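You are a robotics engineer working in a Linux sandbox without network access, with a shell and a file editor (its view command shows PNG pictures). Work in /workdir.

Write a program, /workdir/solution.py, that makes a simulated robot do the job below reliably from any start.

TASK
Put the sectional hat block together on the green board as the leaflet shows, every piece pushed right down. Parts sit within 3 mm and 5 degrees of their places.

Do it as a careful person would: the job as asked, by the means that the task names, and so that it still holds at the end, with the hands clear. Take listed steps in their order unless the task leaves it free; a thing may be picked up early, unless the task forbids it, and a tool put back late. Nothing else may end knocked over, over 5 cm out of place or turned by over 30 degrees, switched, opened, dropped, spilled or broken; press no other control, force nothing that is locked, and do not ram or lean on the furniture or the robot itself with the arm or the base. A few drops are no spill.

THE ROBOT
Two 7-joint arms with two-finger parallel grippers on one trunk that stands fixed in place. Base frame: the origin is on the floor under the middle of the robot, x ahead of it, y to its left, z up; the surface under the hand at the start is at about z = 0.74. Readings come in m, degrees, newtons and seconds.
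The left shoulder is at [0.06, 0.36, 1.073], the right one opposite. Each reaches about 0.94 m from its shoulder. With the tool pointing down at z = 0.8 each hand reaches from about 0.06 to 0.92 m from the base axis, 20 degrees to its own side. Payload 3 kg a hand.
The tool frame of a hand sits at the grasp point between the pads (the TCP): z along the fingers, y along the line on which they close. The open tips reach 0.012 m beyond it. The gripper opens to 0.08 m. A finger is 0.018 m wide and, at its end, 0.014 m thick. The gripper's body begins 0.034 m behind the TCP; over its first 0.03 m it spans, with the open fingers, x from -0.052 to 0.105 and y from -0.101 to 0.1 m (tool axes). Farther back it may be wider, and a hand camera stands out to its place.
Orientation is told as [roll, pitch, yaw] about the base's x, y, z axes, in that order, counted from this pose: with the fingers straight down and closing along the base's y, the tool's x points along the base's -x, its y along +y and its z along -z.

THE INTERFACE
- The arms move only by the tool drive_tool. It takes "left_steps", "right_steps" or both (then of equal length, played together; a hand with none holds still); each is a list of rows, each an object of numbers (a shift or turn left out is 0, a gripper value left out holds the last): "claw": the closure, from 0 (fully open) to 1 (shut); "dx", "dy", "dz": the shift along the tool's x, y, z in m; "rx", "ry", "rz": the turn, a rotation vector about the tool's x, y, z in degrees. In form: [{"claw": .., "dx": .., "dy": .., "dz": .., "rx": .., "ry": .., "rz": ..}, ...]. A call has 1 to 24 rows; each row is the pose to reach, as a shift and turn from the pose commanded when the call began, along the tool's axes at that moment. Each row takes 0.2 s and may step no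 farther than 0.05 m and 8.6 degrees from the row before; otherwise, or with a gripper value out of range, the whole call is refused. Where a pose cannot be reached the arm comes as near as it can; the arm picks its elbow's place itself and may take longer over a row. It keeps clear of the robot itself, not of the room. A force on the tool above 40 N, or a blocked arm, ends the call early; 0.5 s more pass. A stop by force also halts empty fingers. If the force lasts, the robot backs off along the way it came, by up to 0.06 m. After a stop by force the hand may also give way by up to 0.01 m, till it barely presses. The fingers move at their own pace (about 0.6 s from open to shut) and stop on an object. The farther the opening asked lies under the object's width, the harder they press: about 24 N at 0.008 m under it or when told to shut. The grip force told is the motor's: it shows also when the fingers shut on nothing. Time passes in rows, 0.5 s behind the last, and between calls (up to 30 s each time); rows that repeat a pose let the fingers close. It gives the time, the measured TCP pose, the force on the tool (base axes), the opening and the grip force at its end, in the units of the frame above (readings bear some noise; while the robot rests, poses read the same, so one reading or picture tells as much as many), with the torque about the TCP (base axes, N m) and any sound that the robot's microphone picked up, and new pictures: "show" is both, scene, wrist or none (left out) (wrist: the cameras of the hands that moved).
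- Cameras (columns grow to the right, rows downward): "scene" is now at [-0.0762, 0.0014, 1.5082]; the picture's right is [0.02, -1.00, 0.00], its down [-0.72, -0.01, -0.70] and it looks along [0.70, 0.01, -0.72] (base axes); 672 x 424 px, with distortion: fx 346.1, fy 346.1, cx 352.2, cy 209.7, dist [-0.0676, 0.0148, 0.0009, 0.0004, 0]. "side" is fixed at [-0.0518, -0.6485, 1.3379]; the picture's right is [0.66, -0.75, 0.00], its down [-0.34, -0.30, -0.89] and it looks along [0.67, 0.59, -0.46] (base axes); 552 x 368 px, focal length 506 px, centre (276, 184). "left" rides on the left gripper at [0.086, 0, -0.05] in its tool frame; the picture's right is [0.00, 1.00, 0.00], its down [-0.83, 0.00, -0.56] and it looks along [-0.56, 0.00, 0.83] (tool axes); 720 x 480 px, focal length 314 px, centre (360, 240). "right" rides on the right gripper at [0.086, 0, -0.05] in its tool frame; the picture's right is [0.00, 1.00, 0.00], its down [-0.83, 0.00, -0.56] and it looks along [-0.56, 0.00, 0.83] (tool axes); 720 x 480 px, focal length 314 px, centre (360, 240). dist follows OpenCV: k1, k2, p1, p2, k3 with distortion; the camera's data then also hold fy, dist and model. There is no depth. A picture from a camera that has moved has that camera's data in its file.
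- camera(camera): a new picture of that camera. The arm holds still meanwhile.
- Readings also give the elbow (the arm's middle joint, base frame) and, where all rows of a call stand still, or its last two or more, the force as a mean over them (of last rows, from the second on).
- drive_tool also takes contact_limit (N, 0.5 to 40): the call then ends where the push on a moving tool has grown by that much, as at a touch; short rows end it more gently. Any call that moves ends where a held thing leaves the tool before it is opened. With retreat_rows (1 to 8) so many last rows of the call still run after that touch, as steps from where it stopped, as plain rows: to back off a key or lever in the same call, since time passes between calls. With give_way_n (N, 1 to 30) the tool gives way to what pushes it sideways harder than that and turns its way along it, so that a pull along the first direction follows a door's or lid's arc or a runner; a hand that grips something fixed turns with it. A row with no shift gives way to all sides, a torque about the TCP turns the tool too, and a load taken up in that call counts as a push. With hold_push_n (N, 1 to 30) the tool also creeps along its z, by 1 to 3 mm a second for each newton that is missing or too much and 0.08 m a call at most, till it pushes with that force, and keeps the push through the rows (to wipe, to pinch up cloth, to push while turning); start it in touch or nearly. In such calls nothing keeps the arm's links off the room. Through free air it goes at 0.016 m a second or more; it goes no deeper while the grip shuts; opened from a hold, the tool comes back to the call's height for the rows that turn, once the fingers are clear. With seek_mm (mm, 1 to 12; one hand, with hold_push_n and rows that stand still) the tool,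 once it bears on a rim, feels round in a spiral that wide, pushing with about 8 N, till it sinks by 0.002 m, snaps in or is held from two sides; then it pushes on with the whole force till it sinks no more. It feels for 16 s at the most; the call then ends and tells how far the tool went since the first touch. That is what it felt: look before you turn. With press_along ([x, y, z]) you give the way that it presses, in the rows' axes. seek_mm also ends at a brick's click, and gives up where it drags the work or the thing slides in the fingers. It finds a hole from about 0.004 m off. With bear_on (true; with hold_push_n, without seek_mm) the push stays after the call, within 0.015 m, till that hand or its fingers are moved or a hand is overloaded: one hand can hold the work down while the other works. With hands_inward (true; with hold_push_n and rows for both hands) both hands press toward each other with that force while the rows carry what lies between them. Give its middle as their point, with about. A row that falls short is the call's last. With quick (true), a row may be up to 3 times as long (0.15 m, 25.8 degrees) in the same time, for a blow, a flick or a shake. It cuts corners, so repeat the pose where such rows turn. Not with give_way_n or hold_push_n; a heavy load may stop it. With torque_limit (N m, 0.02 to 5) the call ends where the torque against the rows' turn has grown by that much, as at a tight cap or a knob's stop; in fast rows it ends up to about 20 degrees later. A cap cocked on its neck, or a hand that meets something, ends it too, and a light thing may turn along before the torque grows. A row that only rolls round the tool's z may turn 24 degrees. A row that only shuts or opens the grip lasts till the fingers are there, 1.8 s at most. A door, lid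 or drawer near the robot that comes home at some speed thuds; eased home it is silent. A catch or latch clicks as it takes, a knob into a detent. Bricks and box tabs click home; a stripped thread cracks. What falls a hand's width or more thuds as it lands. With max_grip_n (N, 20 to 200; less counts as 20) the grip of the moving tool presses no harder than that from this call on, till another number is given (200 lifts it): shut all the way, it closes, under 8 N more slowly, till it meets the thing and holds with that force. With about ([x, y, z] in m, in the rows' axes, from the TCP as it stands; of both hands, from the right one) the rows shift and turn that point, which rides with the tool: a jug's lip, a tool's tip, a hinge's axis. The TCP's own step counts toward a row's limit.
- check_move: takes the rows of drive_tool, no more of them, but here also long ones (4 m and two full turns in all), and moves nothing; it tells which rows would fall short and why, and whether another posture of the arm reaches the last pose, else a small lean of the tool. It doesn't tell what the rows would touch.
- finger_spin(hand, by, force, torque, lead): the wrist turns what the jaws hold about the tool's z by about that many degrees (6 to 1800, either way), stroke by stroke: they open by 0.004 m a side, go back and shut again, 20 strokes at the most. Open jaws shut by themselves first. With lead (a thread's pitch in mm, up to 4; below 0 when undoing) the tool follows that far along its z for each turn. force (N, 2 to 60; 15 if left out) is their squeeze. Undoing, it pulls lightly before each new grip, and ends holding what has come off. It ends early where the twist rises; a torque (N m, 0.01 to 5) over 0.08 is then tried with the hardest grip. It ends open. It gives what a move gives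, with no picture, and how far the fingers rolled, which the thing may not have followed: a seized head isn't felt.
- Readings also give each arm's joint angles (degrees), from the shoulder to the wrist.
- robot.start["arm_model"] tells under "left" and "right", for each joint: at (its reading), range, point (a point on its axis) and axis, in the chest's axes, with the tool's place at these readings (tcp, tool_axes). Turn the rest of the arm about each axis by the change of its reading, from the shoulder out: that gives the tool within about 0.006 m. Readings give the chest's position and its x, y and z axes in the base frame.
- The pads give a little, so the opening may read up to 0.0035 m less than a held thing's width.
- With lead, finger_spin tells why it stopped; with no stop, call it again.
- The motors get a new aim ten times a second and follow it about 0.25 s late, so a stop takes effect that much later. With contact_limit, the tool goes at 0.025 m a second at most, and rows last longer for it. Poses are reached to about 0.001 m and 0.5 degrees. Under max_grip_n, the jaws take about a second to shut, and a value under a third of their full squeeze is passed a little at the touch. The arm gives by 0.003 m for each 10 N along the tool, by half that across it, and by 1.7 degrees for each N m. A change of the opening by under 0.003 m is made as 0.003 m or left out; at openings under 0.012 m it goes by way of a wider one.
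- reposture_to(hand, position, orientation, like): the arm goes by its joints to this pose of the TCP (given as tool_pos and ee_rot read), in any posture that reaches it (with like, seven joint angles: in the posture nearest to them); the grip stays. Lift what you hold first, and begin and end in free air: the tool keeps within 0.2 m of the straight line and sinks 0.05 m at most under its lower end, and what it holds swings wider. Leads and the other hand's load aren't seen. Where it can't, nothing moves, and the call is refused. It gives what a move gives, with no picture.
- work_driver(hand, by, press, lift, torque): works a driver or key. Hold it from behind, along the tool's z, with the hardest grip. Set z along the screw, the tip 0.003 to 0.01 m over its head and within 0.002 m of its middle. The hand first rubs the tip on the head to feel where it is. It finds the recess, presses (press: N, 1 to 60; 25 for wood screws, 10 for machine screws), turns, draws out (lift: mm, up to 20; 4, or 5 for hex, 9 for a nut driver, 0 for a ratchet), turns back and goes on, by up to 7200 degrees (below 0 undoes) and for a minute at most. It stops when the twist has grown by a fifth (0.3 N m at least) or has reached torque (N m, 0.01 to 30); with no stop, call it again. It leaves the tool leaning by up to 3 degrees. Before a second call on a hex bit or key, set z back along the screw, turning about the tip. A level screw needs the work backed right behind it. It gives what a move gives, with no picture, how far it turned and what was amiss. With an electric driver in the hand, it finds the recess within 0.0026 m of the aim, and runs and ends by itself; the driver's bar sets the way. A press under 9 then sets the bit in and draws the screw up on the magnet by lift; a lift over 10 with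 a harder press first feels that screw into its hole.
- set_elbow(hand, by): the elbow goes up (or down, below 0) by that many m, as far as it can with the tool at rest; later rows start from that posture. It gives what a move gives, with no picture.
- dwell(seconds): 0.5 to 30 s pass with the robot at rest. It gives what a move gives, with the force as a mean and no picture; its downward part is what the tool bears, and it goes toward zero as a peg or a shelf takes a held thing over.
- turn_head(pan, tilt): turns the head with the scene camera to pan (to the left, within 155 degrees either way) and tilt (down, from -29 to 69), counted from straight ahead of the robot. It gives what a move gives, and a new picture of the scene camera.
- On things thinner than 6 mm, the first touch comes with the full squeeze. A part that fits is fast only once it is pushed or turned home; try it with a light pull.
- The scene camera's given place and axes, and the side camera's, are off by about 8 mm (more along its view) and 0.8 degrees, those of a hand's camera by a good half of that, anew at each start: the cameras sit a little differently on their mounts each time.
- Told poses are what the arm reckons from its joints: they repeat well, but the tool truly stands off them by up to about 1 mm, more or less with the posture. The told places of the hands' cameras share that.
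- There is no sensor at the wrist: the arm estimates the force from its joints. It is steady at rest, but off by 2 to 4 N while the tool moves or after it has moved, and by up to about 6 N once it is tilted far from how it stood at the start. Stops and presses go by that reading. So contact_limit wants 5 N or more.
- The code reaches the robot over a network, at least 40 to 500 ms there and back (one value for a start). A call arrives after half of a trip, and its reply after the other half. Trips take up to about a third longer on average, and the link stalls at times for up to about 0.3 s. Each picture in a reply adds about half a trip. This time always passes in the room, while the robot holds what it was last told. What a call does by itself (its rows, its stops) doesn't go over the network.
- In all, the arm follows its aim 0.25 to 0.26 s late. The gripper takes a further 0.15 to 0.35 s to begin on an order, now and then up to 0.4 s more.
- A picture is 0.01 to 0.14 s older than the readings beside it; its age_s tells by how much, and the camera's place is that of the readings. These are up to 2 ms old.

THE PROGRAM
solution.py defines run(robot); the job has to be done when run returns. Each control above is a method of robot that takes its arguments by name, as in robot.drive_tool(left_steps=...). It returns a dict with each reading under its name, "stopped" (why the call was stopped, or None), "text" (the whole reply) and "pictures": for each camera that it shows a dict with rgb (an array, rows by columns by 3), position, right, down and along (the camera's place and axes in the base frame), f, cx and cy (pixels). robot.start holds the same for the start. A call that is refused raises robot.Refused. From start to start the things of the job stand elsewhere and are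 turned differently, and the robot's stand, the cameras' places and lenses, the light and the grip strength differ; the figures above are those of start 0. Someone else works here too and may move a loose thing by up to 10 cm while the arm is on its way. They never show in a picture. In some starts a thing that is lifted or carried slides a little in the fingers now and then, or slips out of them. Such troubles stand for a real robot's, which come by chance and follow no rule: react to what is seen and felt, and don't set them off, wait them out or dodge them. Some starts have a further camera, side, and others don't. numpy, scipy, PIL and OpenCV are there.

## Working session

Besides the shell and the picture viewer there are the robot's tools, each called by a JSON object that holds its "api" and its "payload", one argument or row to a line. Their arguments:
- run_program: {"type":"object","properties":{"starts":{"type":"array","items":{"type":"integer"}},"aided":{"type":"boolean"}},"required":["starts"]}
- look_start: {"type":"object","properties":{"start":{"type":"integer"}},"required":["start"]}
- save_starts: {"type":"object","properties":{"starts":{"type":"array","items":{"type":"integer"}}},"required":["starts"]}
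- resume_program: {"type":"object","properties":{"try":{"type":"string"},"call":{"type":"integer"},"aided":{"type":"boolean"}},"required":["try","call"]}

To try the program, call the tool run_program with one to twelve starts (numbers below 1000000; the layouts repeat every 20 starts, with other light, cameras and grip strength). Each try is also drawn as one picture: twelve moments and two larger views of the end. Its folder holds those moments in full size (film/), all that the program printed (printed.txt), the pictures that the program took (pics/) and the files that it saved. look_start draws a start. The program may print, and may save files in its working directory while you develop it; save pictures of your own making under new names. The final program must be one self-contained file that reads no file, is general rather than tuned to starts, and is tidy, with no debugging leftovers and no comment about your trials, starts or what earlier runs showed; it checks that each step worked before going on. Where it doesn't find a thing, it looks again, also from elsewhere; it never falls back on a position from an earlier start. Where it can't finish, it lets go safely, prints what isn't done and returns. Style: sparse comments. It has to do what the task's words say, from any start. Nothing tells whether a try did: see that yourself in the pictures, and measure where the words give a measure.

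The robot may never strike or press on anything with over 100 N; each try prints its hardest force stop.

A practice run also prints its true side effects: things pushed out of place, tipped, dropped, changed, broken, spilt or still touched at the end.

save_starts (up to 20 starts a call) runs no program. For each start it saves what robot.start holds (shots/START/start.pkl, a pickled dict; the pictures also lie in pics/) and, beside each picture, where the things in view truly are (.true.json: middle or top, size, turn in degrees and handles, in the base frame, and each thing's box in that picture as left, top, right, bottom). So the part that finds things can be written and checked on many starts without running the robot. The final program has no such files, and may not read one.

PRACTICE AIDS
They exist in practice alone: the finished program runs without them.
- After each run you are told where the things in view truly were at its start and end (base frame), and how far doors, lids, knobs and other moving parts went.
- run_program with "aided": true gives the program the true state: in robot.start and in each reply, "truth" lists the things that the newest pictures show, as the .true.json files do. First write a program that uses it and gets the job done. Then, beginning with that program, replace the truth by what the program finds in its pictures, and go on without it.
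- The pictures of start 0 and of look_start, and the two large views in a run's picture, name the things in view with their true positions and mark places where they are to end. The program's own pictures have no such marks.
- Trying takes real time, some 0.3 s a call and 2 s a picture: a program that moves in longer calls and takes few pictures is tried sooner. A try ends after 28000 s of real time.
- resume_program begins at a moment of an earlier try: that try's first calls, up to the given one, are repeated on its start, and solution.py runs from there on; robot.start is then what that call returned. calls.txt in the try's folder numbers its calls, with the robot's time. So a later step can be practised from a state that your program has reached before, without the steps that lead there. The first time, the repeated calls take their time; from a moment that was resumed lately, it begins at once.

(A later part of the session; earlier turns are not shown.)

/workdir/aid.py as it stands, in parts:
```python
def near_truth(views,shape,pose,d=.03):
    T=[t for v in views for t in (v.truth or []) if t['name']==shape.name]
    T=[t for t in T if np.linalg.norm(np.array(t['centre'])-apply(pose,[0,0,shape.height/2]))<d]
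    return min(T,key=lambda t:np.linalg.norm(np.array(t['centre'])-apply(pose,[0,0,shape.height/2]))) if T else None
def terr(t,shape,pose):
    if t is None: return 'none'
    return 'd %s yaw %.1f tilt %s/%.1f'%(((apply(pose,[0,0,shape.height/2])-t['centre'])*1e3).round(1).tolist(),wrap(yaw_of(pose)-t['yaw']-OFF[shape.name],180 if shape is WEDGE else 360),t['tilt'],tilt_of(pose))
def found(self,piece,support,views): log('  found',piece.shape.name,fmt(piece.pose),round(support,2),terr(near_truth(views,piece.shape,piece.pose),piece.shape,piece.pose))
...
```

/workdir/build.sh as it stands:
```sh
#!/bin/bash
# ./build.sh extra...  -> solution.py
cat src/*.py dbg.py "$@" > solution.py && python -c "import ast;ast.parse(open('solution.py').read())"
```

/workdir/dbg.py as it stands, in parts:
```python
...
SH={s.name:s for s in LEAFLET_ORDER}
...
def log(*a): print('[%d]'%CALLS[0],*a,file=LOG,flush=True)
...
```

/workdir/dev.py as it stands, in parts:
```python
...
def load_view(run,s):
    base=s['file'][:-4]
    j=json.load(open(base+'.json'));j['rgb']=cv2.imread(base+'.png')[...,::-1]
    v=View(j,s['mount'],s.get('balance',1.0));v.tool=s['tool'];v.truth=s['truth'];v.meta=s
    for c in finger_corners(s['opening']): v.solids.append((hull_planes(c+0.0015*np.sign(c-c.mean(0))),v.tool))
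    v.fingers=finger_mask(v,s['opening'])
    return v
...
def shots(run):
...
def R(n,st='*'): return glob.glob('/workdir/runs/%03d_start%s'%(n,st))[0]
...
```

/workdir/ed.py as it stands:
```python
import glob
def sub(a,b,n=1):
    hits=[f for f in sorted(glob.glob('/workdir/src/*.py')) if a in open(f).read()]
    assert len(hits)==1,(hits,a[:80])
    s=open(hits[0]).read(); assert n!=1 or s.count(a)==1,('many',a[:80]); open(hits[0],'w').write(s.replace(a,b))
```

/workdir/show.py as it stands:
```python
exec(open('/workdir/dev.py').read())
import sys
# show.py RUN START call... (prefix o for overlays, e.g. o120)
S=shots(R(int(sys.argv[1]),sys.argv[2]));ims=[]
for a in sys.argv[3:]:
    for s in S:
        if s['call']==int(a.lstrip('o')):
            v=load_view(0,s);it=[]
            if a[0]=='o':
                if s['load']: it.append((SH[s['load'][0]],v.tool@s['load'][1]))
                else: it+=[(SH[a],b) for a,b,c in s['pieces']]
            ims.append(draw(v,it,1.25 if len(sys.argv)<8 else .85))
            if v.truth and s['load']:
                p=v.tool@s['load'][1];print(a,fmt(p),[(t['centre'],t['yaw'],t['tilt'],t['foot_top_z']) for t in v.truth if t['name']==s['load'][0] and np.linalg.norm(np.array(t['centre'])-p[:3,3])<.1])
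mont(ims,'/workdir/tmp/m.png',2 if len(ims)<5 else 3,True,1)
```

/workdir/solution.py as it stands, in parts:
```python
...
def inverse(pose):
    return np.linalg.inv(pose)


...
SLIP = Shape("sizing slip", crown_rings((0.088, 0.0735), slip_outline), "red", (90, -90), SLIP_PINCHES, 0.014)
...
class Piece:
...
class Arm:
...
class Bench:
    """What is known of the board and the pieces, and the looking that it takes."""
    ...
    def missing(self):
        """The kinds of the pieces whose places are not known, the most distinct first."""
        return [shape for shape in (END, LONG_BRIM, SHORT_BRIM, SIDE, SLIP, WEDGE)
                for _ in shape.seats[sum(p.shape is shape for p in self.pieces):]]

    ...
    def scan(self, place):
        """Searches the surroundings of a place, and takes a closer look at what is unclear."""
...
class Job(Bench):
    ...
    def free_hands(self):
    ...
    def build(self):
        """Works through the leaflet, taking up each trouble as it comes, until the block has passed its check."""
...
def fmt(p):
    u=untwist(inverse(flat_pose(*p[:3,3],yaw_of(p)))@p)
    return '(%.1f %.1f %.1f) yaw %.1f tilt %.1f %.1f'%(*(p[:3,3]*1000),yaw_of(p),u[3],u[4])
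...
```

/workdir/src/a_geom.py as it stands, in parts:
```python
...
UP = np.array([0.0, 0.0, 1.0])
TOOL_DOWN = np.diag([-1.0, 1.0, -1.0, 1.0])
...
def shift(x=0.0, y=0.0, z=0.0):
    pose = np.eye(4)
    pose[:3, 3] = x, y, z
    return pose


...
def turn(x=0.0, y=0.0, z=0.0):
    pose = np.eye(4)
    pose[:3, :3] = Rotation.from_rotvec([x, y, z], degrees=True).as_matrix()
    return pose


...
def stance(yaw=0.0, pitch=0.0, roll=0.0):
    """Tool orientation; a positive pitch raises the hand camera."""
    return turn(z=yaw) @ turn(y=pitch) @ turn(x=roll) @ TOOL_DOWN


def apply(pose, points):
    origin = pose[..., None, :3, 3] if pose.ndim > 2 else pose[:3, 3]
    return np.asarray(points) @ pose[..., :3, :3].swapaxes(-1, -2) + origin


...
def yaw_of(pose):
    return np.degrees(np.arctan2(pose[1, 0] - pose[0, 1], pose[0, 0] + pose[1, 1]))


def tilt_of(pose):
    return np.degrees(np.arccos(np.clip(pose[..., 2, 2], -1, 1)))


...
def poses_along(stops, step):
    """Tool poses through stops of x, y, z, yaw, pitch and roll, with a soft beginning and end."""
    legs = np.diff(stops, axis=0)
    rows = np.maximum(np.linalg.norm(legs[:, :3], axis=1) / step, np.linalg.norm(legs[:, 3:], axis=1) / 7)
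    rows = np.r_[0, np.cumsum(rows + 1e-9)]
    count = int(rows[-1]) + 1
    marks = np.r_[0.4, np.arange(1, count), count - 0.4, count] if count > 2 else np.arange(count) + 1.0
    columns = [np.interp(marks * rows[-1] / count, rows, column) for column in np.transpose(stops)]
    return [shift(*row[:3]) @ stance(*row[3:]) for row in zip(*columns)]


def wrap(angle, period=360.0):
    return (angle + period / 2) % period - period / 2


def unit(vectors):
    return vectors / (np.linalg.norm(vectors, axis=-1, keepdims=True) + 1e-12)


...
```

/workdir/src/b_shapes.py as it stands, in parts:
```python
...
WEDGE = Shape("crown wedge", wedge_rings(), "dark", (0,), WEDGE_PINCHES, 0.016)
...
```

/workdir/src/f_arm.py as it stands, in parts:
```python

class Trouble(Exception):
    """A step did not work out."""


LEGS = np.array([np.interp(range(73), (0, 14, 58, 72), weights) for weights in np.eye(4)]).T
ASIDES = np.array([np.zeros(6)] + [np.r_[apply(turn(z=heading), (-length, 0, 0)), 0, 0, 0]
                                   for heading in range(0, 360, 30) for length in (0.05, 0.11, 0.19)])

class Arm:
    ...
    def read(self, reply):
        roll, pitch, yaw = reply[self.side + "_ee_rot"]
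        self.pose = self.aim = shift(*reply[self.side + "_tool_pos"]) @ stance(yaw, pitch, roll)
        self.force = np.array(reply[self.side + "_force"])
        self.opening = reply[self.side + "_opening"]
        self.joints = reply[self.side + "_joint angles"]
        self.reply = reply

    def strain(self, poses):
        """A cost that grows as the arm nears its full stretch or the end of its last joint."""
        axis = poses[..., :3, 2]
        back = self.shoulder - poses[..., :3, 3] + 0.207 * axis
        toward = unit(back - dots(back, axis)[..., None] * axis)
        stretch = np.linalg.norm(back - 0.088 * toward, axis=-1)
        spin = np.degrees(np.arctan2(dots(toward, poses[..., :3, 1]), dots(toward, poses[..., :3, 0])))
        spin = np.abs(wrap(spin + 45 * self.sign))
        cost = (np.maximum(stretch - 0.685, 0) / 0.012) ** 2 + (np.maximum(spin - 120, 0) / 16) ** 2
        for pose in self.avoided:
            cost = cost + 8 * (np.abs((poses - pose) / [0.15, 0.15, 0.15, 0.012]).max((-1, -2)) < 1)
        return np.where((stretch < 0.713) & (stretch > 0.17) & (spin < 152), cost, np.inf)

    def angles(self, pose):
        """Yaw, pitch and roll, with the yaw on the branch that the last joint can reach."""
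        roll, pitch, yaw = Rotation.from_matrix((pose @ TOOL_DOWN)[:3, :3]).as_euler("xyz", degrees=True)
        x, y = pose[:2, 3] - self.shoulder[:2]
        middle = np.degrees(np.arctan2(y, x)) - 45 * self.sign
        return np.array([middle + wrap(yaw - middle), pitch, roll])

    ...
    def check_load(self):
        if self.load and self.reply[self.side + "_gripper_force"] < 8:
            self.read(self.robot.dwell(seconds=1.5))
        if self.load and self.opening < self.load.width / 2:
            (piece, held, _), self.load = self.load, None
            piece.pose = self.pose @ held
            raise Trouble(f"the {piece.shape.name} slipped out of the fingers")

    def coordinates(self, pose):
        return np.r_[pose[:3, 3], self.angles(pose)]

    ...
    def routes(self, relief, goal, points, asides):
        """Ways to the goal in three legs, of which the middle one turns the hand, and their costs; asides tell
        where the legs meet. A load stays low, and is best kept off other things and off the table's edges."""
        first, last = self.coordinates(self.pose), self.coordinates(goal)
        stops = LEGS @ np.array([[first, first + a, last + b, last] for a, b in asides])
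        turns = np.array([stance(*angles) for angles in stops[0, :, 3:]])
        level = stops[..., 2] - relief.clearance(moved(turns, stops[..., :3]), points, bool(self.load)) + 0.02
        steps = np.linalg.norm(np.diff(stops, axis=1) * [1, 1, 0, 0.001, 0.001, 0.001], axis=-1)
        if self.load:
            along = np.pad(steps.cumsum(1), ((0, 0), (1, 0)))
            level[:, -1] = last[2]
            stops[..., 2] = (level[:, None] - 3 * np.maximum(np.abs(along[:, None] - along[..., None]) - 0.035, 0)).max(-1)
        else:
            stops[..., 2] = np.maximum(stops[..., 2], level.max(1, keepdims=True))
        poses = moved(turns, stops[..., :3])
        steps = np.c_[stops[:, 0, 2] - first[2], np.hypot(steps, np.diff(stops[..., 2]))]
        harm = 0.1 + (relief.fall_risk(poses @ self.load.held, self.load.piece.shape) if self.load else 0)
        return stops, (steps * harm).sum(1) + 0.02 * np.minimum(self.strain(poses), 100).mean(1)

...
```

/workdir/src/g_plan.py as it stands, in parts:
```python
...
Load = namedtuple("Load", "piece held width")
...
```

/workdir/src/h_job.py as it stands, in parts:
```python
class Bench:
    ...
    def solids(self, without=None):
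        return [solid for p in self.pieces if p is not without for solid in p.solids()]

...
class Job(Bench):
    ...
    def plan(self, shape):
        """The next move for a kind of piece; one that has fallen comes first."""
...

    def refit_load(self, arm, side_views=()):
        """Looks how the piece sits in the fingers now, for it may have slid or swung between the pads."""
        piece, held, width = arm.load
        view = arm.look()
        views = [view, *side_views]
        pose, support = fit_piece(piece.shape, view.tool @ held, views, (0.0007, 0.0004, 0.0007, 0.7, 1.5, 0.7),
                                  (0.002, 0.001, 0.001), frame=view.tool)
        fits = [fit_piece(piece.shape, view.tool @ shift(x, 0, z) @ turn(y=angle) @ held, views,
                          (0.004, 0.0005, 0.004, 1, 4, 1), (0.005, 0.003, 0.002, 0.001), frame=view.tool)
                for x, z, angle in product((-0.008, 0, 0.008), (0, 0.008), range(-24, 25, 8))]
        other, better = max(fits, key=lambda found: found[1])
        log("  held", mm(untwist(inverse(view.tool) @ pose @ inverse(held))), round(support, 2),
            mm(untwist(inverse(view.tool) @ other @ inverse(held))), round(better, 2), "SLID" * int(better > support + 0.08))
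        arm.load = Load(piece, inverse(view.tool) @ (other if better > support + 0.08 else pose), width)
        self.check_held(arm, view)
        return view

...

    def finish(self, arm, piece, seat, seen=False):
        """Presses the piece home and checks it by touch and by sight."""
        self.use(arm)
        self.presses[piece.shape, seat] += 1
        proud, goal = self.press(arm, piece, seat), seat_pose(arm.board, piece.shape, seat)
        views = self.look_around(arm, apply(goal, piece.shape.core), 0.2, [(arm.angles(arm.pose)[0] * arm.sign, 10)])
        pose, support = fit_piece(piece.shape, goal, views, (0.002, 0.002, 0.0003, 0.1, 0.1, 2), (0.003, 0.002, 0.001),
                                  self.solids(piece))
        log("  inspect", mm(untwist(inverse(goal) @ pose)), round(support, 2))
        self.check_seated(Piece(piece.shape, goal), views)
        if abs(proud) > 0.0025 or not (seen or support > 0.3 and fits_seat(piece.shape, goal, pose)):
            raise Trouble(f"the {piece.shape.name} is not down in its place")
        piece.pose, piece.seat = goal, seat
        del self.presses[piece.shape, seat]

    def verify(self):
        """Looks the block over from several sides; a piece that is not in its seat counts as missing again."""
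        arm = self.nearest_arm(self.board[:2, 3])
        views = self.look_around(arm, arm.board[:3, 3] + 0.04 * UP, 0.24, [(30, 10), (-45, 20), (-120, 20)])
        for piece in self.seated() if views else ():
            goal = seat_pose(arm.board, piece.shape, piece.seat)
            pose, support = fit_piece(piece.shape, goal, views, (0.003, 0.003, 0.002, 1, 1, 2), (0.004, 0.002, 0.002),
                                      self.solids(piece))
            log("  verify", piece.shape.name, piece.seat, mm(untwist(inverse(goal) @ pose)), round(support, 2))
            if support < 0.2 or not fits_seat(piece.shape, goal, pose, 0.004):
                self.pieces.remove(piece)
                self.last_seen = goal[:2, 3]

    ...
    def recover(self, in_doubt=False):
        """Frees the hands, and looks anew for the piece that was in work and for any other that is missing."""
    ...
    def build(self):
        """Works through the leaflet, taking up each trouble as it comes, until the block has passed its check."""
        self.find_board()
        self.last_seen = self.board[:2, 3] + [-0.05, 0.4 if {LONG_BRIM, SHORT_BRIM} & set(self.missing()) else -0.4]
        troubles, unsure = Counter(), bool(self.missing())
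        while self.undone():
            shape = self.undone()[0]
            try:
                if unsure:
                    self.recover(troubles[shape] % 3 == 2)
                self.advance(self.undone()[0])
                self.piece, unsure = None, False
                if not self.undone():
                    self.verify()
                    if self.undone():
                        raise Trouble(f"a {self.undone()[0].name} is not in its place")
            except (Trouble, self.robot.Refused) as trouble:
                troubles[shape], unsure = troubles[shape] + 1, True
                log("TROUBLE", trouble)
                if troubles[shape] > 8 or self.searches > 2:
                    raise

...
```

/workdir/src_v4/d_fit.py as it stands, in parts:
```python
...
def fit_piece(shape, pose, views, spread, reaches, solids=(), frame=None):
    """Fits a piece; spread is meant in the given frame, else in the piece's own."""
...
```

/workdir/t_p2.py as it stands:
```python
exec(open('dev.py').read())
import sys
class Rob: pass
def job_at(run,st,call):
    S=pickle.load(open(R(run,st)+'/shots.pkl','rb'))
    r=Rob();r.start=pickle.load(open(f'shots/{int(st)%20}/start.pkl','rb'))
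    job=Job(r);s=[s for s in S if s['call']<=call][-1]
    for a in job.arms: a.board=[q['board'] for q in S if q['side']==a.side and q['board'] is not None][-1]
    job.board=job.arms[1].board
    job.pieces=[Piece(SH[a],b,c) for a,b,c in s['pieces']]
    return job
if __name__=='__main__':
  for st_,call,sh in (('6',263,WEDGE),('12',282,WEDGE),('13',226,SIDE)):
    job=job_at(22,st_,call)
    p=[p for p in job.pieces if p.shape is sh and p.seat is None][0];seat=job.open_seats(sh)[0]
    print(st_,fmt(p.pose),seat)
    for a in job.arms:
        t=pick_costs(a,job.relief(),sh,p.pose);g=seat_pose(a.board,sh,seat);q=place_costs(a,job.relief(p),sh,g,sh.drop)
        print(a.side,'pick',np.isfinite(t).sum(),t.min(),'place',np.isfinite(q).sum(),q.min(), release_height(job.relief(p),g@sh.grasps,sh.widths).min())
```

```bash
cd /workdir && awk '{n=substr($1,2)+0} n>=484 && n<=503 || n>=523 && n<=530' runs/028_start59/log.txt | cut -c1-230; awk '$1>=484 && $1<=503' runs/028_start59/joints.txt | cut -c1-100; awk '$1>=424 && $1<=427 || $1>=459 && $1<=462 || $1>=526 && $1<=529' runs/028_start59/joints.txt | cut -c1-100
```

```text
[484]   shut [0.3, 0.1, 0.0, -0.0, -0.1, 0.1] 0.69 0.074
[487]    short: right hand out of reach, approached as far as the arm can: row 1
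[488]   held [-0.1, 0.0, 0.2, 0.1, 0.0, -0.0] 0.71 [-0.1, 0.0, -0.2, -0.2, -0.6, -0.3] 0.74 
[488]     truth d [0.4, -0.2, -1.1] yaw -5.0 tilt 46/46.5
[488]   hand over 10.7 gap 5.6 [-180.   -0.   45.]
[490]    short: left hand out of reach, approached as far as the arm can: row 1
[491]    short: left hand out of reach, approached as far as the arm can: row 1 (row 1: the arm would meet the robot's body; short by 0.009 m and 4.0 degrees)
[492]    short: left hand out of reach, approached as far as the arm can: row 1
[493]    short: left hand out of reach, approached as far as the arm can: row 1 (row 1: the arm would meet the robot's body; short by 0.005 m and 2.0 degrees)
[494]    short: left hand out of reach, approached as far as the arm can: row 1
[495]    short: left hand out of reach, approached as far as the arm can: row 1 (row 1: the arm would meet the robot's body; short by 0.006 m and 3.0 degrees)
[496]    short: left hand out of reach, approached as far as the arm can: row 1
[497]    short: left hand out of reach, approached as far as the arm can: row 1 (row 1: the arm would meet the robot's body; short by 0.006 m and 3.0 degrees)
[498]    short: left hand out of reach, approached as far as the arm can: row 1
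[498] TROUBLE the left hand did not get through: out of reach
[500]   held [0.2, 0.0, -0.0, 0.0, -0.1, -0.0] 0.73 [0.2, 0.0, -0.0, -0.0, -0.0, -0.0] 0.74 
[500]     truth d [0.3, -0.9, -1.0] yaw 16.6 tilt 90/89.6
[527]   shut [0.1, 0.2, -0.8, -0.1, 0.0, 0.1] 0.74 0.074
[528]    stop: stopped in row 5 (right hand): the held thing left the tool; the commanded pose is now the measured one
[529]    go failed: at [472.0, -81.0, 790.0] [-0.0, -0.0, 0.0] goal [472.0, -81.0, 790.0] [-0.0, -0.0, 0.0] strain 0.0 0.0 [31.2, 23.5, 2.4, 136.9, -2.6, 19.3, 36.1]
[529] TROUBLE the sizing slip slipped out of the fingers
485 drive r [481, -181, 780] [0, 0, -58] [17, 21, 5, 144, -7, 15, 86] el [242, -297, 1337]
486 drive r [443, -21, 857] [44, 8, -8] [-39, 50, 62, 147, -25, -5, 45] el [312, -472, 1248]
487 set_e r [443, -21, 857] [44, 8, -9] [-12, 23, 50, 138, 87, 20, -39] el [240, -335, 1344]
489 drive l [380, 279, 988] [24, 0, -93] [51, -56, -47, 174, -67, 45, -34] el [-39, 577, 1296]
490 set_e l [380, 279, 988] [24, 0, -93] [51, -56, -47, 174, -67, 45, -34] el [-39, 577, 1296]
491 drive l [381, 274, 986] [24, 0, -96] [52, -56, -49, 174, -69, 45, -35] el [-33, 583, 1293]
492 set_e l [381, 274, 986] [24, 0, -96] [52, -56, -49, 174, -69, 45, -35] el [-33, 583, 1293]
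493 drive l [381, 273, 987] [24, 0, -96] [52, -56, -49, 174, -68, 44, -35] el [-33, 583, 1293]
494 set_e l [381, 273, 987] [24, 0, -96] [52, -56, -49, 174, -68, 44, -35] el [-33, 583, 1293]
495 drive l [381, 273, 987] [24, 0, -96] [52, -56, -49, 174, -68, 44, -35] el [-33, 583, 1293]
496 set_e l [381, 273, 987] [24, 0, -96] [52, -56, -49, 174, -68, 44, -35] el [-33, 583, 1293]
497 drive l [381, 273, 987] [24, 0, -96] [52, -56, -49, 174, -68, 44, -35] el [-33, 583, 1293]
498 set_e l [381, 273, 987] [24, 0, -96] [52, -56, -49, 174, -68, 44, -35] el [-33, 583, 1293]
499 drive r [472, -81, 772] [0, 0, 0] [42, 27, -6, 136, 10, 17, 27] el [227, -224, 1319]
501 drive r [472, -81, 772] [0, 0, 0] [42, 27, -6, 136, 10, 18, 27] el [226, -224, 1319]
502 drive r [473, -81, 753] [0, 0, 0] [41, 30, -5, 135, 10, 16, 27] el [237, -216, 1307]
503 drive r [472, -81, 753] [0, 0, 0] [41, 30, -5, 135, 10, 16, 27] el [237, -216, 1307]
425 drive r [684, -380, 803] [0, 0, 18] [13, 37, -15, 110, 16, 35, -30] el [312, -324, 1277]
426 drive r [488, -227, 794] [-23, 2, 103] [47, 26, -32, 155, -23, -22, -60] el [229, -243, 1326]
460 drive r [508, -285, 774] [0, 0, 99] [22, 23, -10, 144, 14, 14, -100] el [248, -300, 1334]
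461 drive r [483, -152, 791] [-17, 3, 128] [26, 22, 1, 150, 3, -10, -105] el [236, -274, 1334]
526 drive r [472, -82, 752] [0, 0, 0] [32, 30, 2, 135, -3, 15, 36] el [252, -239, 1308]
528 drive r [472, -81, 789] [0, 0, 0] [31, 24, 2, 137, -3, 19, 36] el [231, -252, 1330]
```

```bash
cd /workdir && awk '{n=substr($1,2)+0} n>=268 && n<=301' runs/028_start59/log.txt | grep -v short: | cut -c1-170; python show.py 28 59 o286 o288 o290 | cut -c1-200
```

```text
[270]   inspect [0.3, -0.0, 0.0, 0.0, 0.0, -0.2] 0.52
[270]     seated truth d [-0.7, -1.0, 0.4] yaw -0.1 tilt 0/0.0
[270] == crown side piece seat 180 right cost 0.2 G [2, 8, 52] ax 0 tool [-76, 0, 0] skew 0  from (663.7 -576.9 740.1) yaw 14.4 tilt 0.0 -0.0
[274]   pre [-0.0, -0.4, 0.1, -0.0, 0.0, -0.0] 0.88
[276]   pre [-0.3, -0.3, -0.0, -0.0, -0.0, -0.1] 0.87
[281]   shut [-0.0, -0.3, -0.4, -0.2, -0.0, -0.4] 0.81 0.0515
[286]   held [-0.9, 0.1, 0.1, 0.1, -0.9, -0.0] 0.05 [-5.3, -0.0, 12.0, 0.1, 21.7, -0.0] 0.33 SLID
[286]     truth d [1.2, -1.8, 6.1] yaw 0.8 tilt 0/21.7
[286]   board [0.6, -0.1, -0.2, -0.0, -0.0, -0.0] 0.52
[288]   held [0.1, 0.1, 0.1, -0.1, 0.1, 0.1] 0.21 [8.9, -0.4, 9.0, -0.3, -13.3, 0.6] 0.4 SLID
[288]     truth d [1.7, -1.1, -0.5] yaw 0.5 tilt 14/13.6
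[288]   board [0.7, -0.3, -0.4, 0.0, -0.0, 0.0] 0.59
[290]   held [0.1, -0.1, -0.1, -0.1, -0.0, 0.1] 0.54 [0.1, -0.1, -0.1, -0.1, -0.0, 0.1] 0.54 
[290]     truth d [1.6, -0.9, -0.1] yaw 0.2 tilt 0/0.3
[290]   board [0.7, -0.2, -0.1, 0.0, -0.0, 0.0] 0.58
[292]   down early 0.0 [-0.4, 0.1, -0.0, -0.0, 0.1, 0.2] F [-0.1, -4.6, 0.1] open 49.5 t 602
[298]   press 0.1 F [-2.9, -5.3, 6.2] open 0.0 t 612
[301]   inspect [-0.9, 0.5, 0.1, -0.0, -0.0, 0.1] 0.57
[301]     seated truth d [-0.2, 0.1, 0.4] yaw -0.1 tilt 0/0.0
[301] == crown wedge seat 0 right cost 4.3 G [0, 0, 74] ax 1 tool [3, -6, 0] skew 0  from (791.8 -326.4 739.8) yaw -177.3 tilt 0.0 0.0
o286 (649.2 -82.0 799.5) yaw 179.8 tilt -0.1 0.0 [([0.739, -0.08, 0.795], -90.0, 0, [0.758, 0.833]), ([0.648, -0.081, 0.817], 89.0, 0, [0.779, 0.854])]
o288 (649.4 -82.0 800.1) yaw 179.9 tilt -0.3 -0.1 [([0.739, -0.08, 0.795], -90.0, 0, [0.758, 0.833]), ([0.648, -0.081, 0.831], 89.0, 14, [0.789, 0.873])]
o290 (649.5 -81.8 799.4) yaw -179.8 tilt -0.2 -0.1 [([0.739, -0.08, 0.795], -90.0, 0, [0.758, 0.833]), ([0.648, -0.081, 0.837], 90.0, 0, [0.799, 0.874])]
```

View /workdir/tmp/m.png

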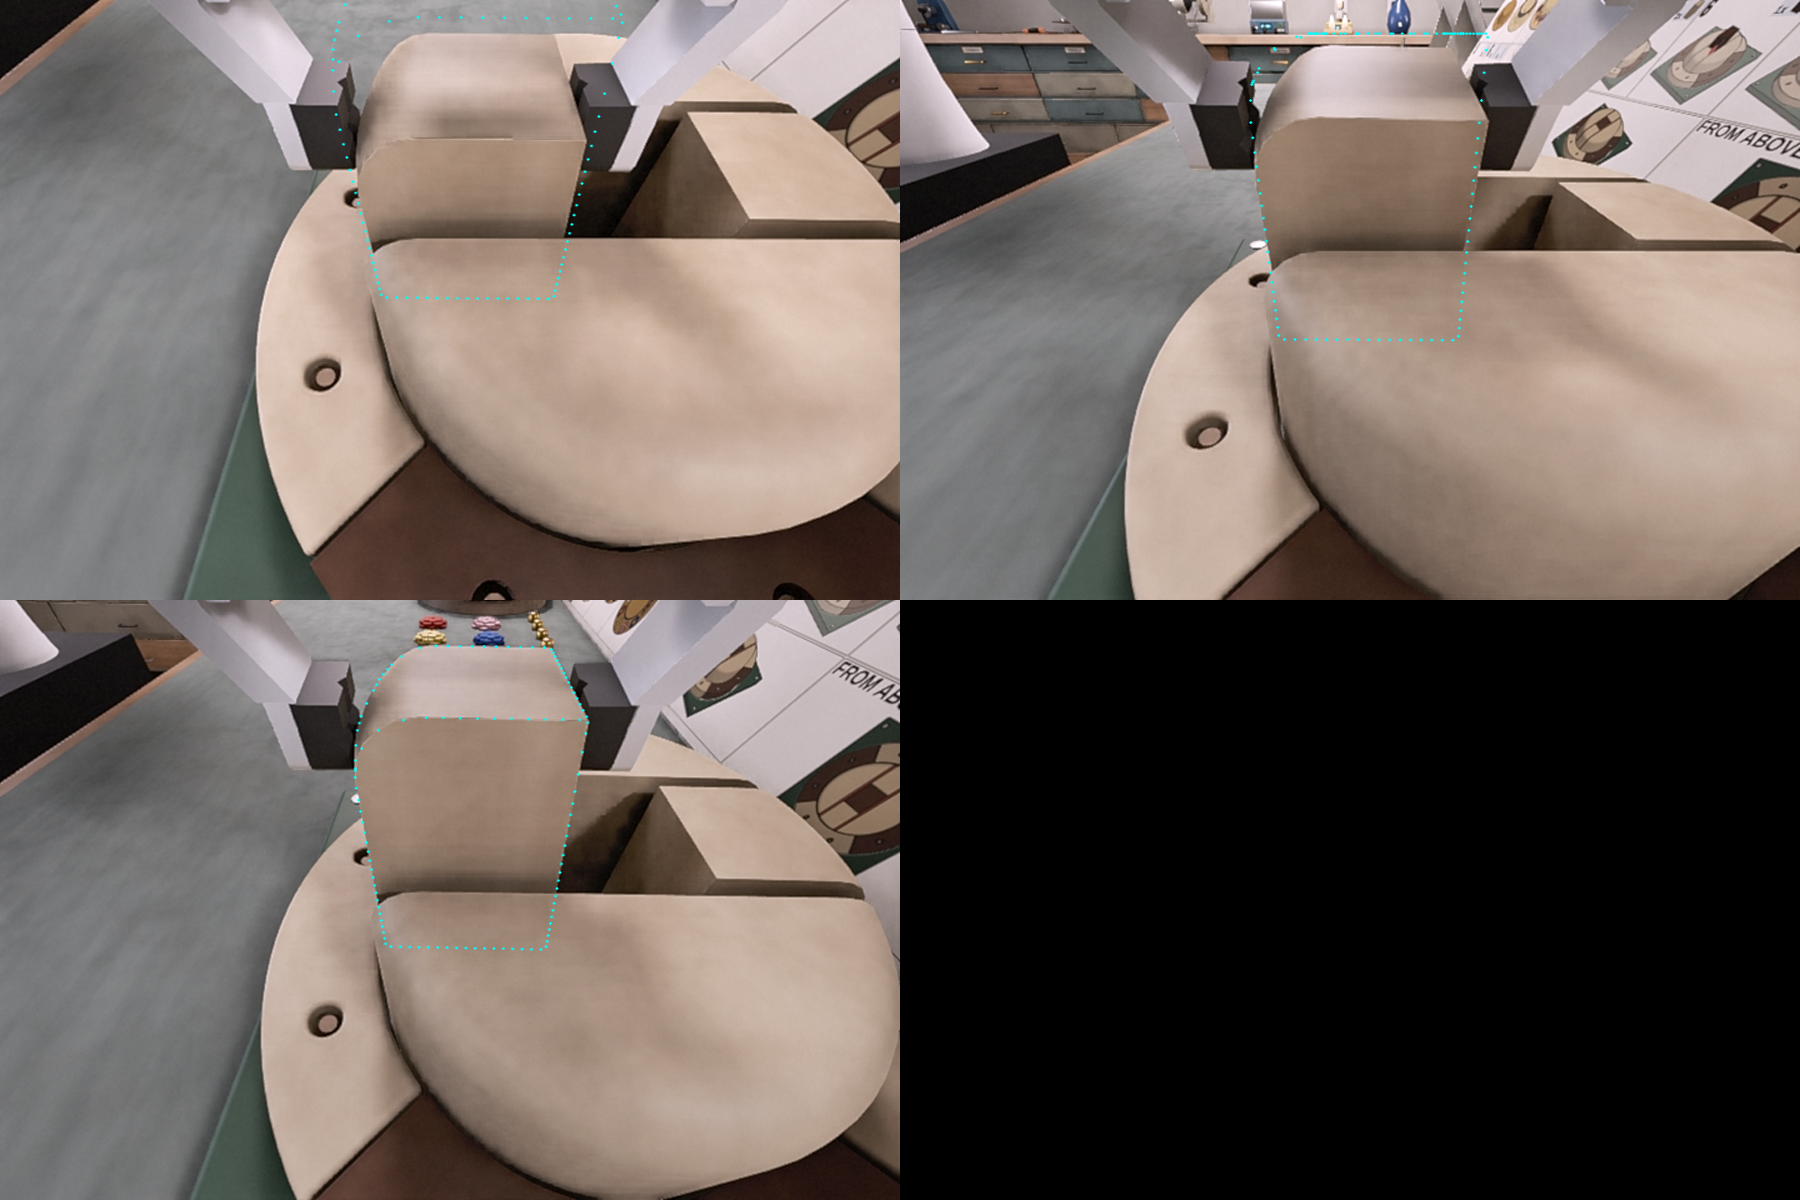

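```bash
cd /workdir && cat > e7.py <<'E'
from ed import sub
sub('''def apply(pose, points):''','''def leaning(yaw, x, y):
    """Tool orientation as a yaw and then a lean about the base's level axes."""
    return turn(x, y) @ stance(yaw)


def apply(pose, points):''')
sub('''    """Tool poses through stops of x, y, z, yaw, pitch and roll, with a soft beginning and end."""''','''    """Tool poses through stops of position, yaw and lean, with a soft beginning and end."""''')
sub('''    return [shift(*row[:3]) @ stance(*row[3:]) for row in zip(*columns)]''','''    return [shift(*row[:3]) @ leaning(*row[3:]) for row in zip(*columns)]''')
sub('''        turns = np.array([stance(*angles) for angles in stops[0, :, 3:]])''','''        turns = np.array([leaning(*angles) for angles in stops[0, :, 3:]])''')
sub('''        """Yaw, pitch and roll, with the yaw on the branch that the last joint can reach."""
        roll, pitch, yaw = Rotation.from_matrix((pose @ TOOL_DOWN)[:3, :3]).as_euler("xyz", degrees=True)
''','''        """Yaw and lean, with the yaw on the branch that the last joint can reach."""
        lean = unit(np.cross(pose[:3, 2], UP)) * tilt_of(pose @ TOOL_DOWN)
        yaw = yaw_of(turn(*-lean) @ pose @ TOOL_DOWN)
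''')
sub('''middle + wrap(yaw - middle), pitch, roll])''','''middle + wrap(yaw - middle), *lean[:2]])''')
sub('''        cost = (np.maximum(stretch - 0.685, 0) / 0.012) ** 2 + (np.maximum(spin - 120, 0) / 16) ** 2
''','''        cost = (np.maximum(np.maximum(stretch - 0.685, 0.23 - stretch), 0) / 0.012) ** 2 + (np.maximum(spin - 120, 0) / 16) ** 2
''')
sub('''nears its full stretch or the end''','''nears its full stretch, its tightest fold or the end''')
sub('''[0.15, 0.15, 0.15, 0.012]''','''[0.15, 0.15, 0.15, 0.12]''')
sub('''class Trouble(Exception):
    """A step did not work out."""
''','''class Trouble(Exception):
    """A step did not work out."""


class Mishap(Trouble):
    """A piece has fallen or has been moved, through no fault of the plan."""
''')
sub('''raise Trouble(f"the {piece.shape.name} slipped out''','''raise Mishap(f"the {piece.shape.name} slipped out''')
sub('''                troubles[shape], unsure = troubles[shape] + 1, True
                log("TROUBLE", trouble)
                if troubles[shape] > 8 or self.searches > 2:
''','''                troubles[shape] += 1 if isinstance(trouble, Mishap) else 2
                unsure = True
                log("TROUBLE", trouble)
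                if troubles[shape] > 24 or self.searches > 2:
''')
sub('''self.recover(troubles[shape] % 3 == 2)''','''self.recover(troubles[shape] % 8 > 5)''')
sub('''    """A piece has fallen or has been moved, through no fault of the plan."""''','''    """A piece has fallen, which says little against the plan."""''')
sub('''        views = [view, *side_views]
        pose, support = fit_piece(piece.shape, view.tool @ held, views, (0.0007, 0.0004, 0.0007, 0.7, 1.5, 0.7),
                                  (0.002, 0.001, 0.001), frame=view.tool)
        fits = [fit_piece(piece.shape, view.tool @ shift(x, 0, z) @ turn(y=angle) @ held, views,
                          (0.004, 0.0005, 0.004, 1, 4, 1), (0.005, 0.003, 0.002, 0.001), frame=view.tool)
                for x, z, angle in product((-0.008, 0, 0.008), (0, 0.008), range(-24, 25, 8))]
        other, better = max(fits, key=lambda found: found[1])
''','''        views, others = [view, *side_views], self.solids(piece)

        def refined(pose):
            return fit_piece(piece.shape, pose, views, (0.004, 0.0005, 0.004, 1, 4, 1), (0.005, 0.003, 0.002, 0.001), others, view.tool)

        pose, support = fit_piece(piece.shape, view.tool @ held, views, (0.0007, 0.0004, 0.0007, 0.7, 1.5, 0.7),
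                                  (0.002, 0.001, 0.001), others, view.tool)
        other, better = pose, support
        for angles in ((0,), (-8, 8), (-16, 16), (-24, 24)):
            fits = [refined(view.tool @ shift(x, 0, z) @ turn(y=angle) @ held)
                    for x, z, angle in product((-0.008, 0, 0.008), (0, 0.008, 0.016, 0.024), angles)]
            best, score = refined(max(fits, key=lambda found: found[1])[0])
            if score > better + 0.002 * angles[-1]:
                other, better = best, score
            if better > 0.6:
                break
''')
sub('''        pose, support = fit_piece(piece.shape, goal, views, (0.002, 0.002, 0.0003, 0.1, 0.1, 2), (0.003, 0.002, 0.001),
                                  self.solids(piece))
''','''        pose, support = self.fit_in_seat(piece, goal, views, (0.002, 0.002, 0.0003, 0.1, 0.1, 2))
''')
sub('''            pose, support = fit_piece(piece.shape, goal, views, (0.003, 0.003, 0.002, 1, 1, 2), (0.004, 0.002, 0.002),
                                      self.solids(piece))
''','''            pose, support = self.fit_in_seat(piece, goal, views, (0.003, 0.003, 0.002, 1, 1, 2))
''')
sub('''    def finish(self, arm''','''    def fit_in_seat(self, piece, goal, views, spread):
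        fits = [fit_piece(piece.shape, goal @ shift(y=aside), views, spread, (0.003, 0.002, 0.0015), self.solids(piece))
                for aside in ((0, -0.005, 0.005) if piece.shape is WEDGE else (0,))]
        return max(fits, key=lambda found: found[1])

    def finish(self, arm''')
E
python e7.py && grep -n "angles(" src/*.py | grep -v "def angles" | cut -c1-170 && cat > t34.py <<'E'
exec(open('t30.py').read())
# replay refit_load on recorded pictures
class FakeArm: pass
def replay(run,st,calls):
    S=shots(R(run,st))
    for s in S:
        if s['tag']=='refit_load' and s['load'] and (calls is None or s['call'] in calls):
            job=job_at(run,st,s['call']);v=load_view(0,s);arm=job.arms[s['side']=='right'];arm.look=lambda:v
            sh=SH[s['load'][0]];P=v.tool@s['load'][1]
            piece=min([p for p in job.pieces if p.shape is sh and p.seat is None],key=lambda p:np.linalg.norm(p.pose[:3,3]-LAST.get('p',P[:3,3])))
            arm.load=Load(piece,s['load'][1],0);t=time.time()
            job.check_held=lambda arm,view:print(run,st,s['call'],sh.name,terr(near_truth([view],sh,view.tool@arm.load.held),sh,view.tool@arm.load.held),'t%.1f'%(time.time()-t))
            job.refit_load(arm)
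LAST={}
replay(28,'59',(286,288,290))
a=job_at(28,'59',100).arms[0];rng=np.random.default_rng(0)
for k in range(200):
    p=shift(.5,.1,.9)@stance(*rng.uniform([-180,-45,-45],[180,45,45]));c=a.coordinates(p)
    assert np.allclose(shift(*c[:3])@leaning(*c[3:]),p,atol=1e-6)
E
python t34.py
```

```text
src/f_arm.py:86:        return np.r_[pose[:3, 3], self.angles(pose)]
src/f_arm.py:165:        yaw = self.angles(self.pose)[0]
src/h_job.py:258:        log("  hand over", round(cost.min(), 1), "gap %.1f" % (gaps[grasp] * 1e3), taker.angles(tools[grasp]).round())
src/h_job.py:412:        views = self.look_around(arm, apply(goal, piece.shape.core), 0.2, [(arm.angles(arm.pose)[0] * arm.sign, 10)])
  held [-1.7, 0.2, 0.2, -0.1, -1.6, -0.0] 0.23 [-0.1, -0.5, 20.3, -0.1, 0.2, 0.2] 0.73 SLID
28 59 286 crown side piece d [1.6, -1.1, -0.4] yaw 0.5 tilt 0/0.2 t0.2
  held [0.1, 0.2, 0.0, -0.1, 0.2, 0.0] 0.32 [8.8, -0.4, 8.9, -0.5, -14.1, 1.1] 0.66 SLID
28 59 288 crown side piece d [1.8, -0.8, -0.0] yaw 0.1 tilt 14/14.4 t0.2
  held [0.1, -0.1, -0.1, -0.1, -0.0, 0.1] 0.77 [0.1, -0.1, -0.1, -0.2, -0.0, 0.1] 0.77 
28 59 290 crown side piece d [1.6, -0.9, -0.1] yaw 0.2 tilt 0/0.3 t0.2
```

```bash
cd /workdir && cat > mkres.py <<'E'
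# mkres.py RUN START CALL : solution.py that restores the state of the first picture after CALL (hands must be empty)
exec(open('t_p2.py').read().split("if __name__")[0])
import os
run,st,call=int(sys.argv[1]),sys.argv[2],int(sys.argv[3])
S=shots(R(run,st));s=[s for s in S if s['call']>call][0]
A={}
for side in ('left','right'):
    q=[q for q in S if q['side']==side and q['board'] is not None][-1];v=load_view(0,q)
    A[side]=dict(mount=q['mount'].tolist(),board=q['board'].tolist(),balance=np.array(q['balance']).tolist(),camera=(inverse(q['tool'])@v.told).tolist())
slots=[b.tolist() for a,b,c in [q for q in S if len(q['pieces'])==11][0]['pieces'] if a==SLIP.name]
open('res.py','w').write(f'''
RES={dict(arms=A,slots=slots,pieces=[(a,b.tolist(),c) for a,b,c in s['pieces']])!r}
_ai=Arm.__init__
def ai(self,robot,side):
    robot.start['pictures']=dict(robot.start.get('pictures') or {{}});robot.start['pictures'][side]=dict(rgb=np.zeros((2,2,3)),right=[1,0,0],down=[0,1,0],along=[0,0,1],position=[0,0,0],f=1,cx=1,cy=1)
    _ai(self,robot,side)
    for k,v in RES['arms'][side].items(): setattr(self,k,np.array(v))
Arm.__init__=ai
def fb(self):
    self.board=self.arms[1].board;self.slots=[np.array(p) for p in RES['slots']]
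    self.pieces=[Piece(SH[a],np.array(b),c) for a,b,c in RES['pieces']]
    CALLS[0]={call}
    if self.missing(): self.free_hands();self.scan(np.array({[float(x) for x in sys.argv[4:6]]} or self.board[:2,3]))
Bench.find_board=fb
''')
os.system('./build.sh aid.py res.py')
print([(a,fmt(b),c) for a,b,c in s['pieces'] if c is None])
E
python mkres.py 28 59 474
```

```text
[('sizing slip', '(620.1 -504.4 745.0) yaw -82.4 tilt -0.0 0.0', None), ('sizing slip', '(449.6 -199.4 743.2) yaw 31.3 tilt -0.0 90.0', None)]
```

{"api": "resume_program", "payload": {
  "try": "028_start59",
  "call": 474,
  "aided": true
}}

```text
start 59: the program crashed; ended at 1128 s after 32 calls; force stops 0; side effects: none; picture: runs/029_start59/film.png
truly, at the start (base frame, m): long brim piece middle [0.698, 0.112, 0.752], turned -1.0 degrees; short brim piece middle [0.69, 0.2, 0.752], turned 90.0 degrees; crown end piece middle [0.52, -0.275, 0.777], turned -103.0 degrees; crown side piece middle [0.694, -0.338, 0.777], turned -96.0 degrees; sizing slip middle [0.615, -0.468, 0.782], turned -82.0 degrees; long brim piece middle [0.69, 0.28, 0.752], turned 0.0 degrees; short brim piece middle [0.592, 0.382, 0.752], turned 103.0 degrees; crown end piece middle [0.571, -0.384, 0.777], turned -100.0 degrees; crown side piece middle [0.664, -0.577, 0.777], turned -76.0 degrees; sizing slip middle [0.62, -0.504, 0.782], turned -82.0 degrees; crown wedge middle [0.792, -0.326, 0.777], turned 93.0 degrees; leaflet middle [0.95, 0.117, 0.873], turned -90.0 degrees; slip holder middle [0.618, -0.486, 0.751], turned -82.0 degrees
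truly, at the end (base frame, m): long brim piece middle [0.607, -0.08, 0.77], turned 90.0 degrees; short brim piece middle [0.692, 0.017, 0.77], turned 90.0 degrees; crown end piece middle [0.692, -0.139, 0.795], turned -90.0 degrees; crown side piece middle [0.739, -0.08, 0.795], turned -91.0 degrees; sizing slip middle [0.435, 0.037, 0.743], turned 83.0 degrees; long brim piece middle [0.777, -0.08, 0.77], turned -90.0 degrees; short brim piece middle [0.691, -0.177, 0.77], turned -90.0 degrees; crown end piece middle [0.692, -0.021, 0.795], turned 90.0 degrees; crown side piece middle [0.645, -0.08, 0.795], turned 90.0 degrees; sizing slip middle [0.62, -0.504, 0.782], turned -82.0 degrees; crown wedge middle [0.693, -0.077, 0.795], turned -91.0 degrees; yellow felt flower middle [0.605, 0.48, 0.746], turned -67.0 degrees; slip holder middle [0.618, -0.486, 0.751], turned -82.0 degrees; red felt flower middle [0.605, 0.565, 0.746], turned -90.0 degrees; blue felt flower middle [0.69, 0.48, 0.746], turned -21.0 degrees; pink felt flower middle [0.69, 0.565, 0.746], turned -44.0 degrees
Traceback (most recent call last):
  File "solution.py", line 1857, in run
    try: _run(Proxy(robot))
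         ~~~~^^^^^^^^^^^^^^
  File "solution.py", line 1776, in run
    job.build()
    ~~~~~~~~~^^
  File "solution.py", line 1751, in build
    self.advance(self.undone()[0])
    ~~~~~~~~~~~~^^^^^^^^^^^^^^^^^^
  File "solution.py", line 1710, in advance
    self.deliver(plan.ending)
    ~~~~~~~~~~~~^^^^^^^^^^^^^
  File "solution.py", line 1577, in deliver
    piece, shape = arm.load.piece, arm.load.piece.shape
                   ^^^^^^^^^^^^^^
AttributeError: 'NoneType' object has no attribute 'piece'
```

```bash
cd /workdir && ls && wc -l src/* && ls runs | tail -5 && tail -60 runs/029_start59/log.txt | cut -c1-220
```

```text
aid.py
build.sh
cal0.pkl
dbg.py
dev.py
e1.py
e2.py
e3.py
e4.py
e5.py
e6.py
e7.py
ed.py
g.sh
inject.py
joints.txt
log.txt
mkres.py
mont.py
old
pics
res.py
runs
shots
show.py
solution.py
src
src_v1
src_v2
src_v3
src_v4
start0
t19.py
t20.py
t21.py
t30.py
t31.py
t32.py
t33.py
t34.py
t_board.py
t_p2.py
t_plan.py
tmp
  139 src/a_geom.py
   48 src/aa_hand.py
  207 src/b_shapes.py
  124 src/c_view.py
  132 src/d_fit.py
  135 src/e_find.py
  220 src/f_arm.py
  254 src/g_plan.py
  525 src/h_job.py
 1784 total
028_start41
028_start45
028_start57
028_start59
029_start59
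[474] == sizing slip seat 90 right cost 45.7 G [-10, 0, 37] ax 2 tool [-59, 0, 0] skew 0 AIR (435.1 -39.7 823.1) yaw 85.0 tilt 9.4 45.3 from (449.6 -199.4 743.2) yaw 31.3 tilt -0.0 90.0
[477]   pre [0.2, 0.2, 0.0, -0.0, -0.0, -0.0] 0.88
[479]   pre [1.2, 0.1, -0.0, -0.1, -0.0, -0.0] 0.71
[484]   shut [0.6, -0.1, 0.1, 0.1, -0.0, 0.1] 0.69 0.074
[487]    short: right hand out of reach, approached as far as the arm can: row 1
[488]   held [-0.1, -0.0, 0.3, 0.1, 0.1, -0.0] 0.71 [-0.1, -0.0, 0.3, 0.1, 0.1, -0.0] 0.71 
[488]     truth d [0.0, 0.0, -1.5] yaw -4.8 tilt 46/46.2
[488]   hand over 10.7 gap 5.5 [-180.  -45.   -0.]
[490]    short: left hand out of reach, approached as far as the arm can: row 1
[492]    short: left hand out of reach, approached as far as the arm can: row 1
[494]   pre [-0.5, -1.0, -0.2, -0.1, 0.1, -0.2] 0.66
[499]   shut [-2.3, 0.2, -0.2, 0.1, 1.7, -0.6] 0.55 0.0053
[503]   held [-0.0, -0.0, 0.1, 0.1, -0.6, -0.4] 0.8 [0.0, -0.1, -0.0, 0.1, -0.9, -0.4] 0.81 
[503]     truth d [0.3, -1.5, -0.7] yaw -5.1 tilt 47/48.2
[504]    stop: stopped in row 9 (left hand): the held thing left the tool; the commanded pose is now the measured one
[506] cpu 2.1644693310000003 seated 9
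```

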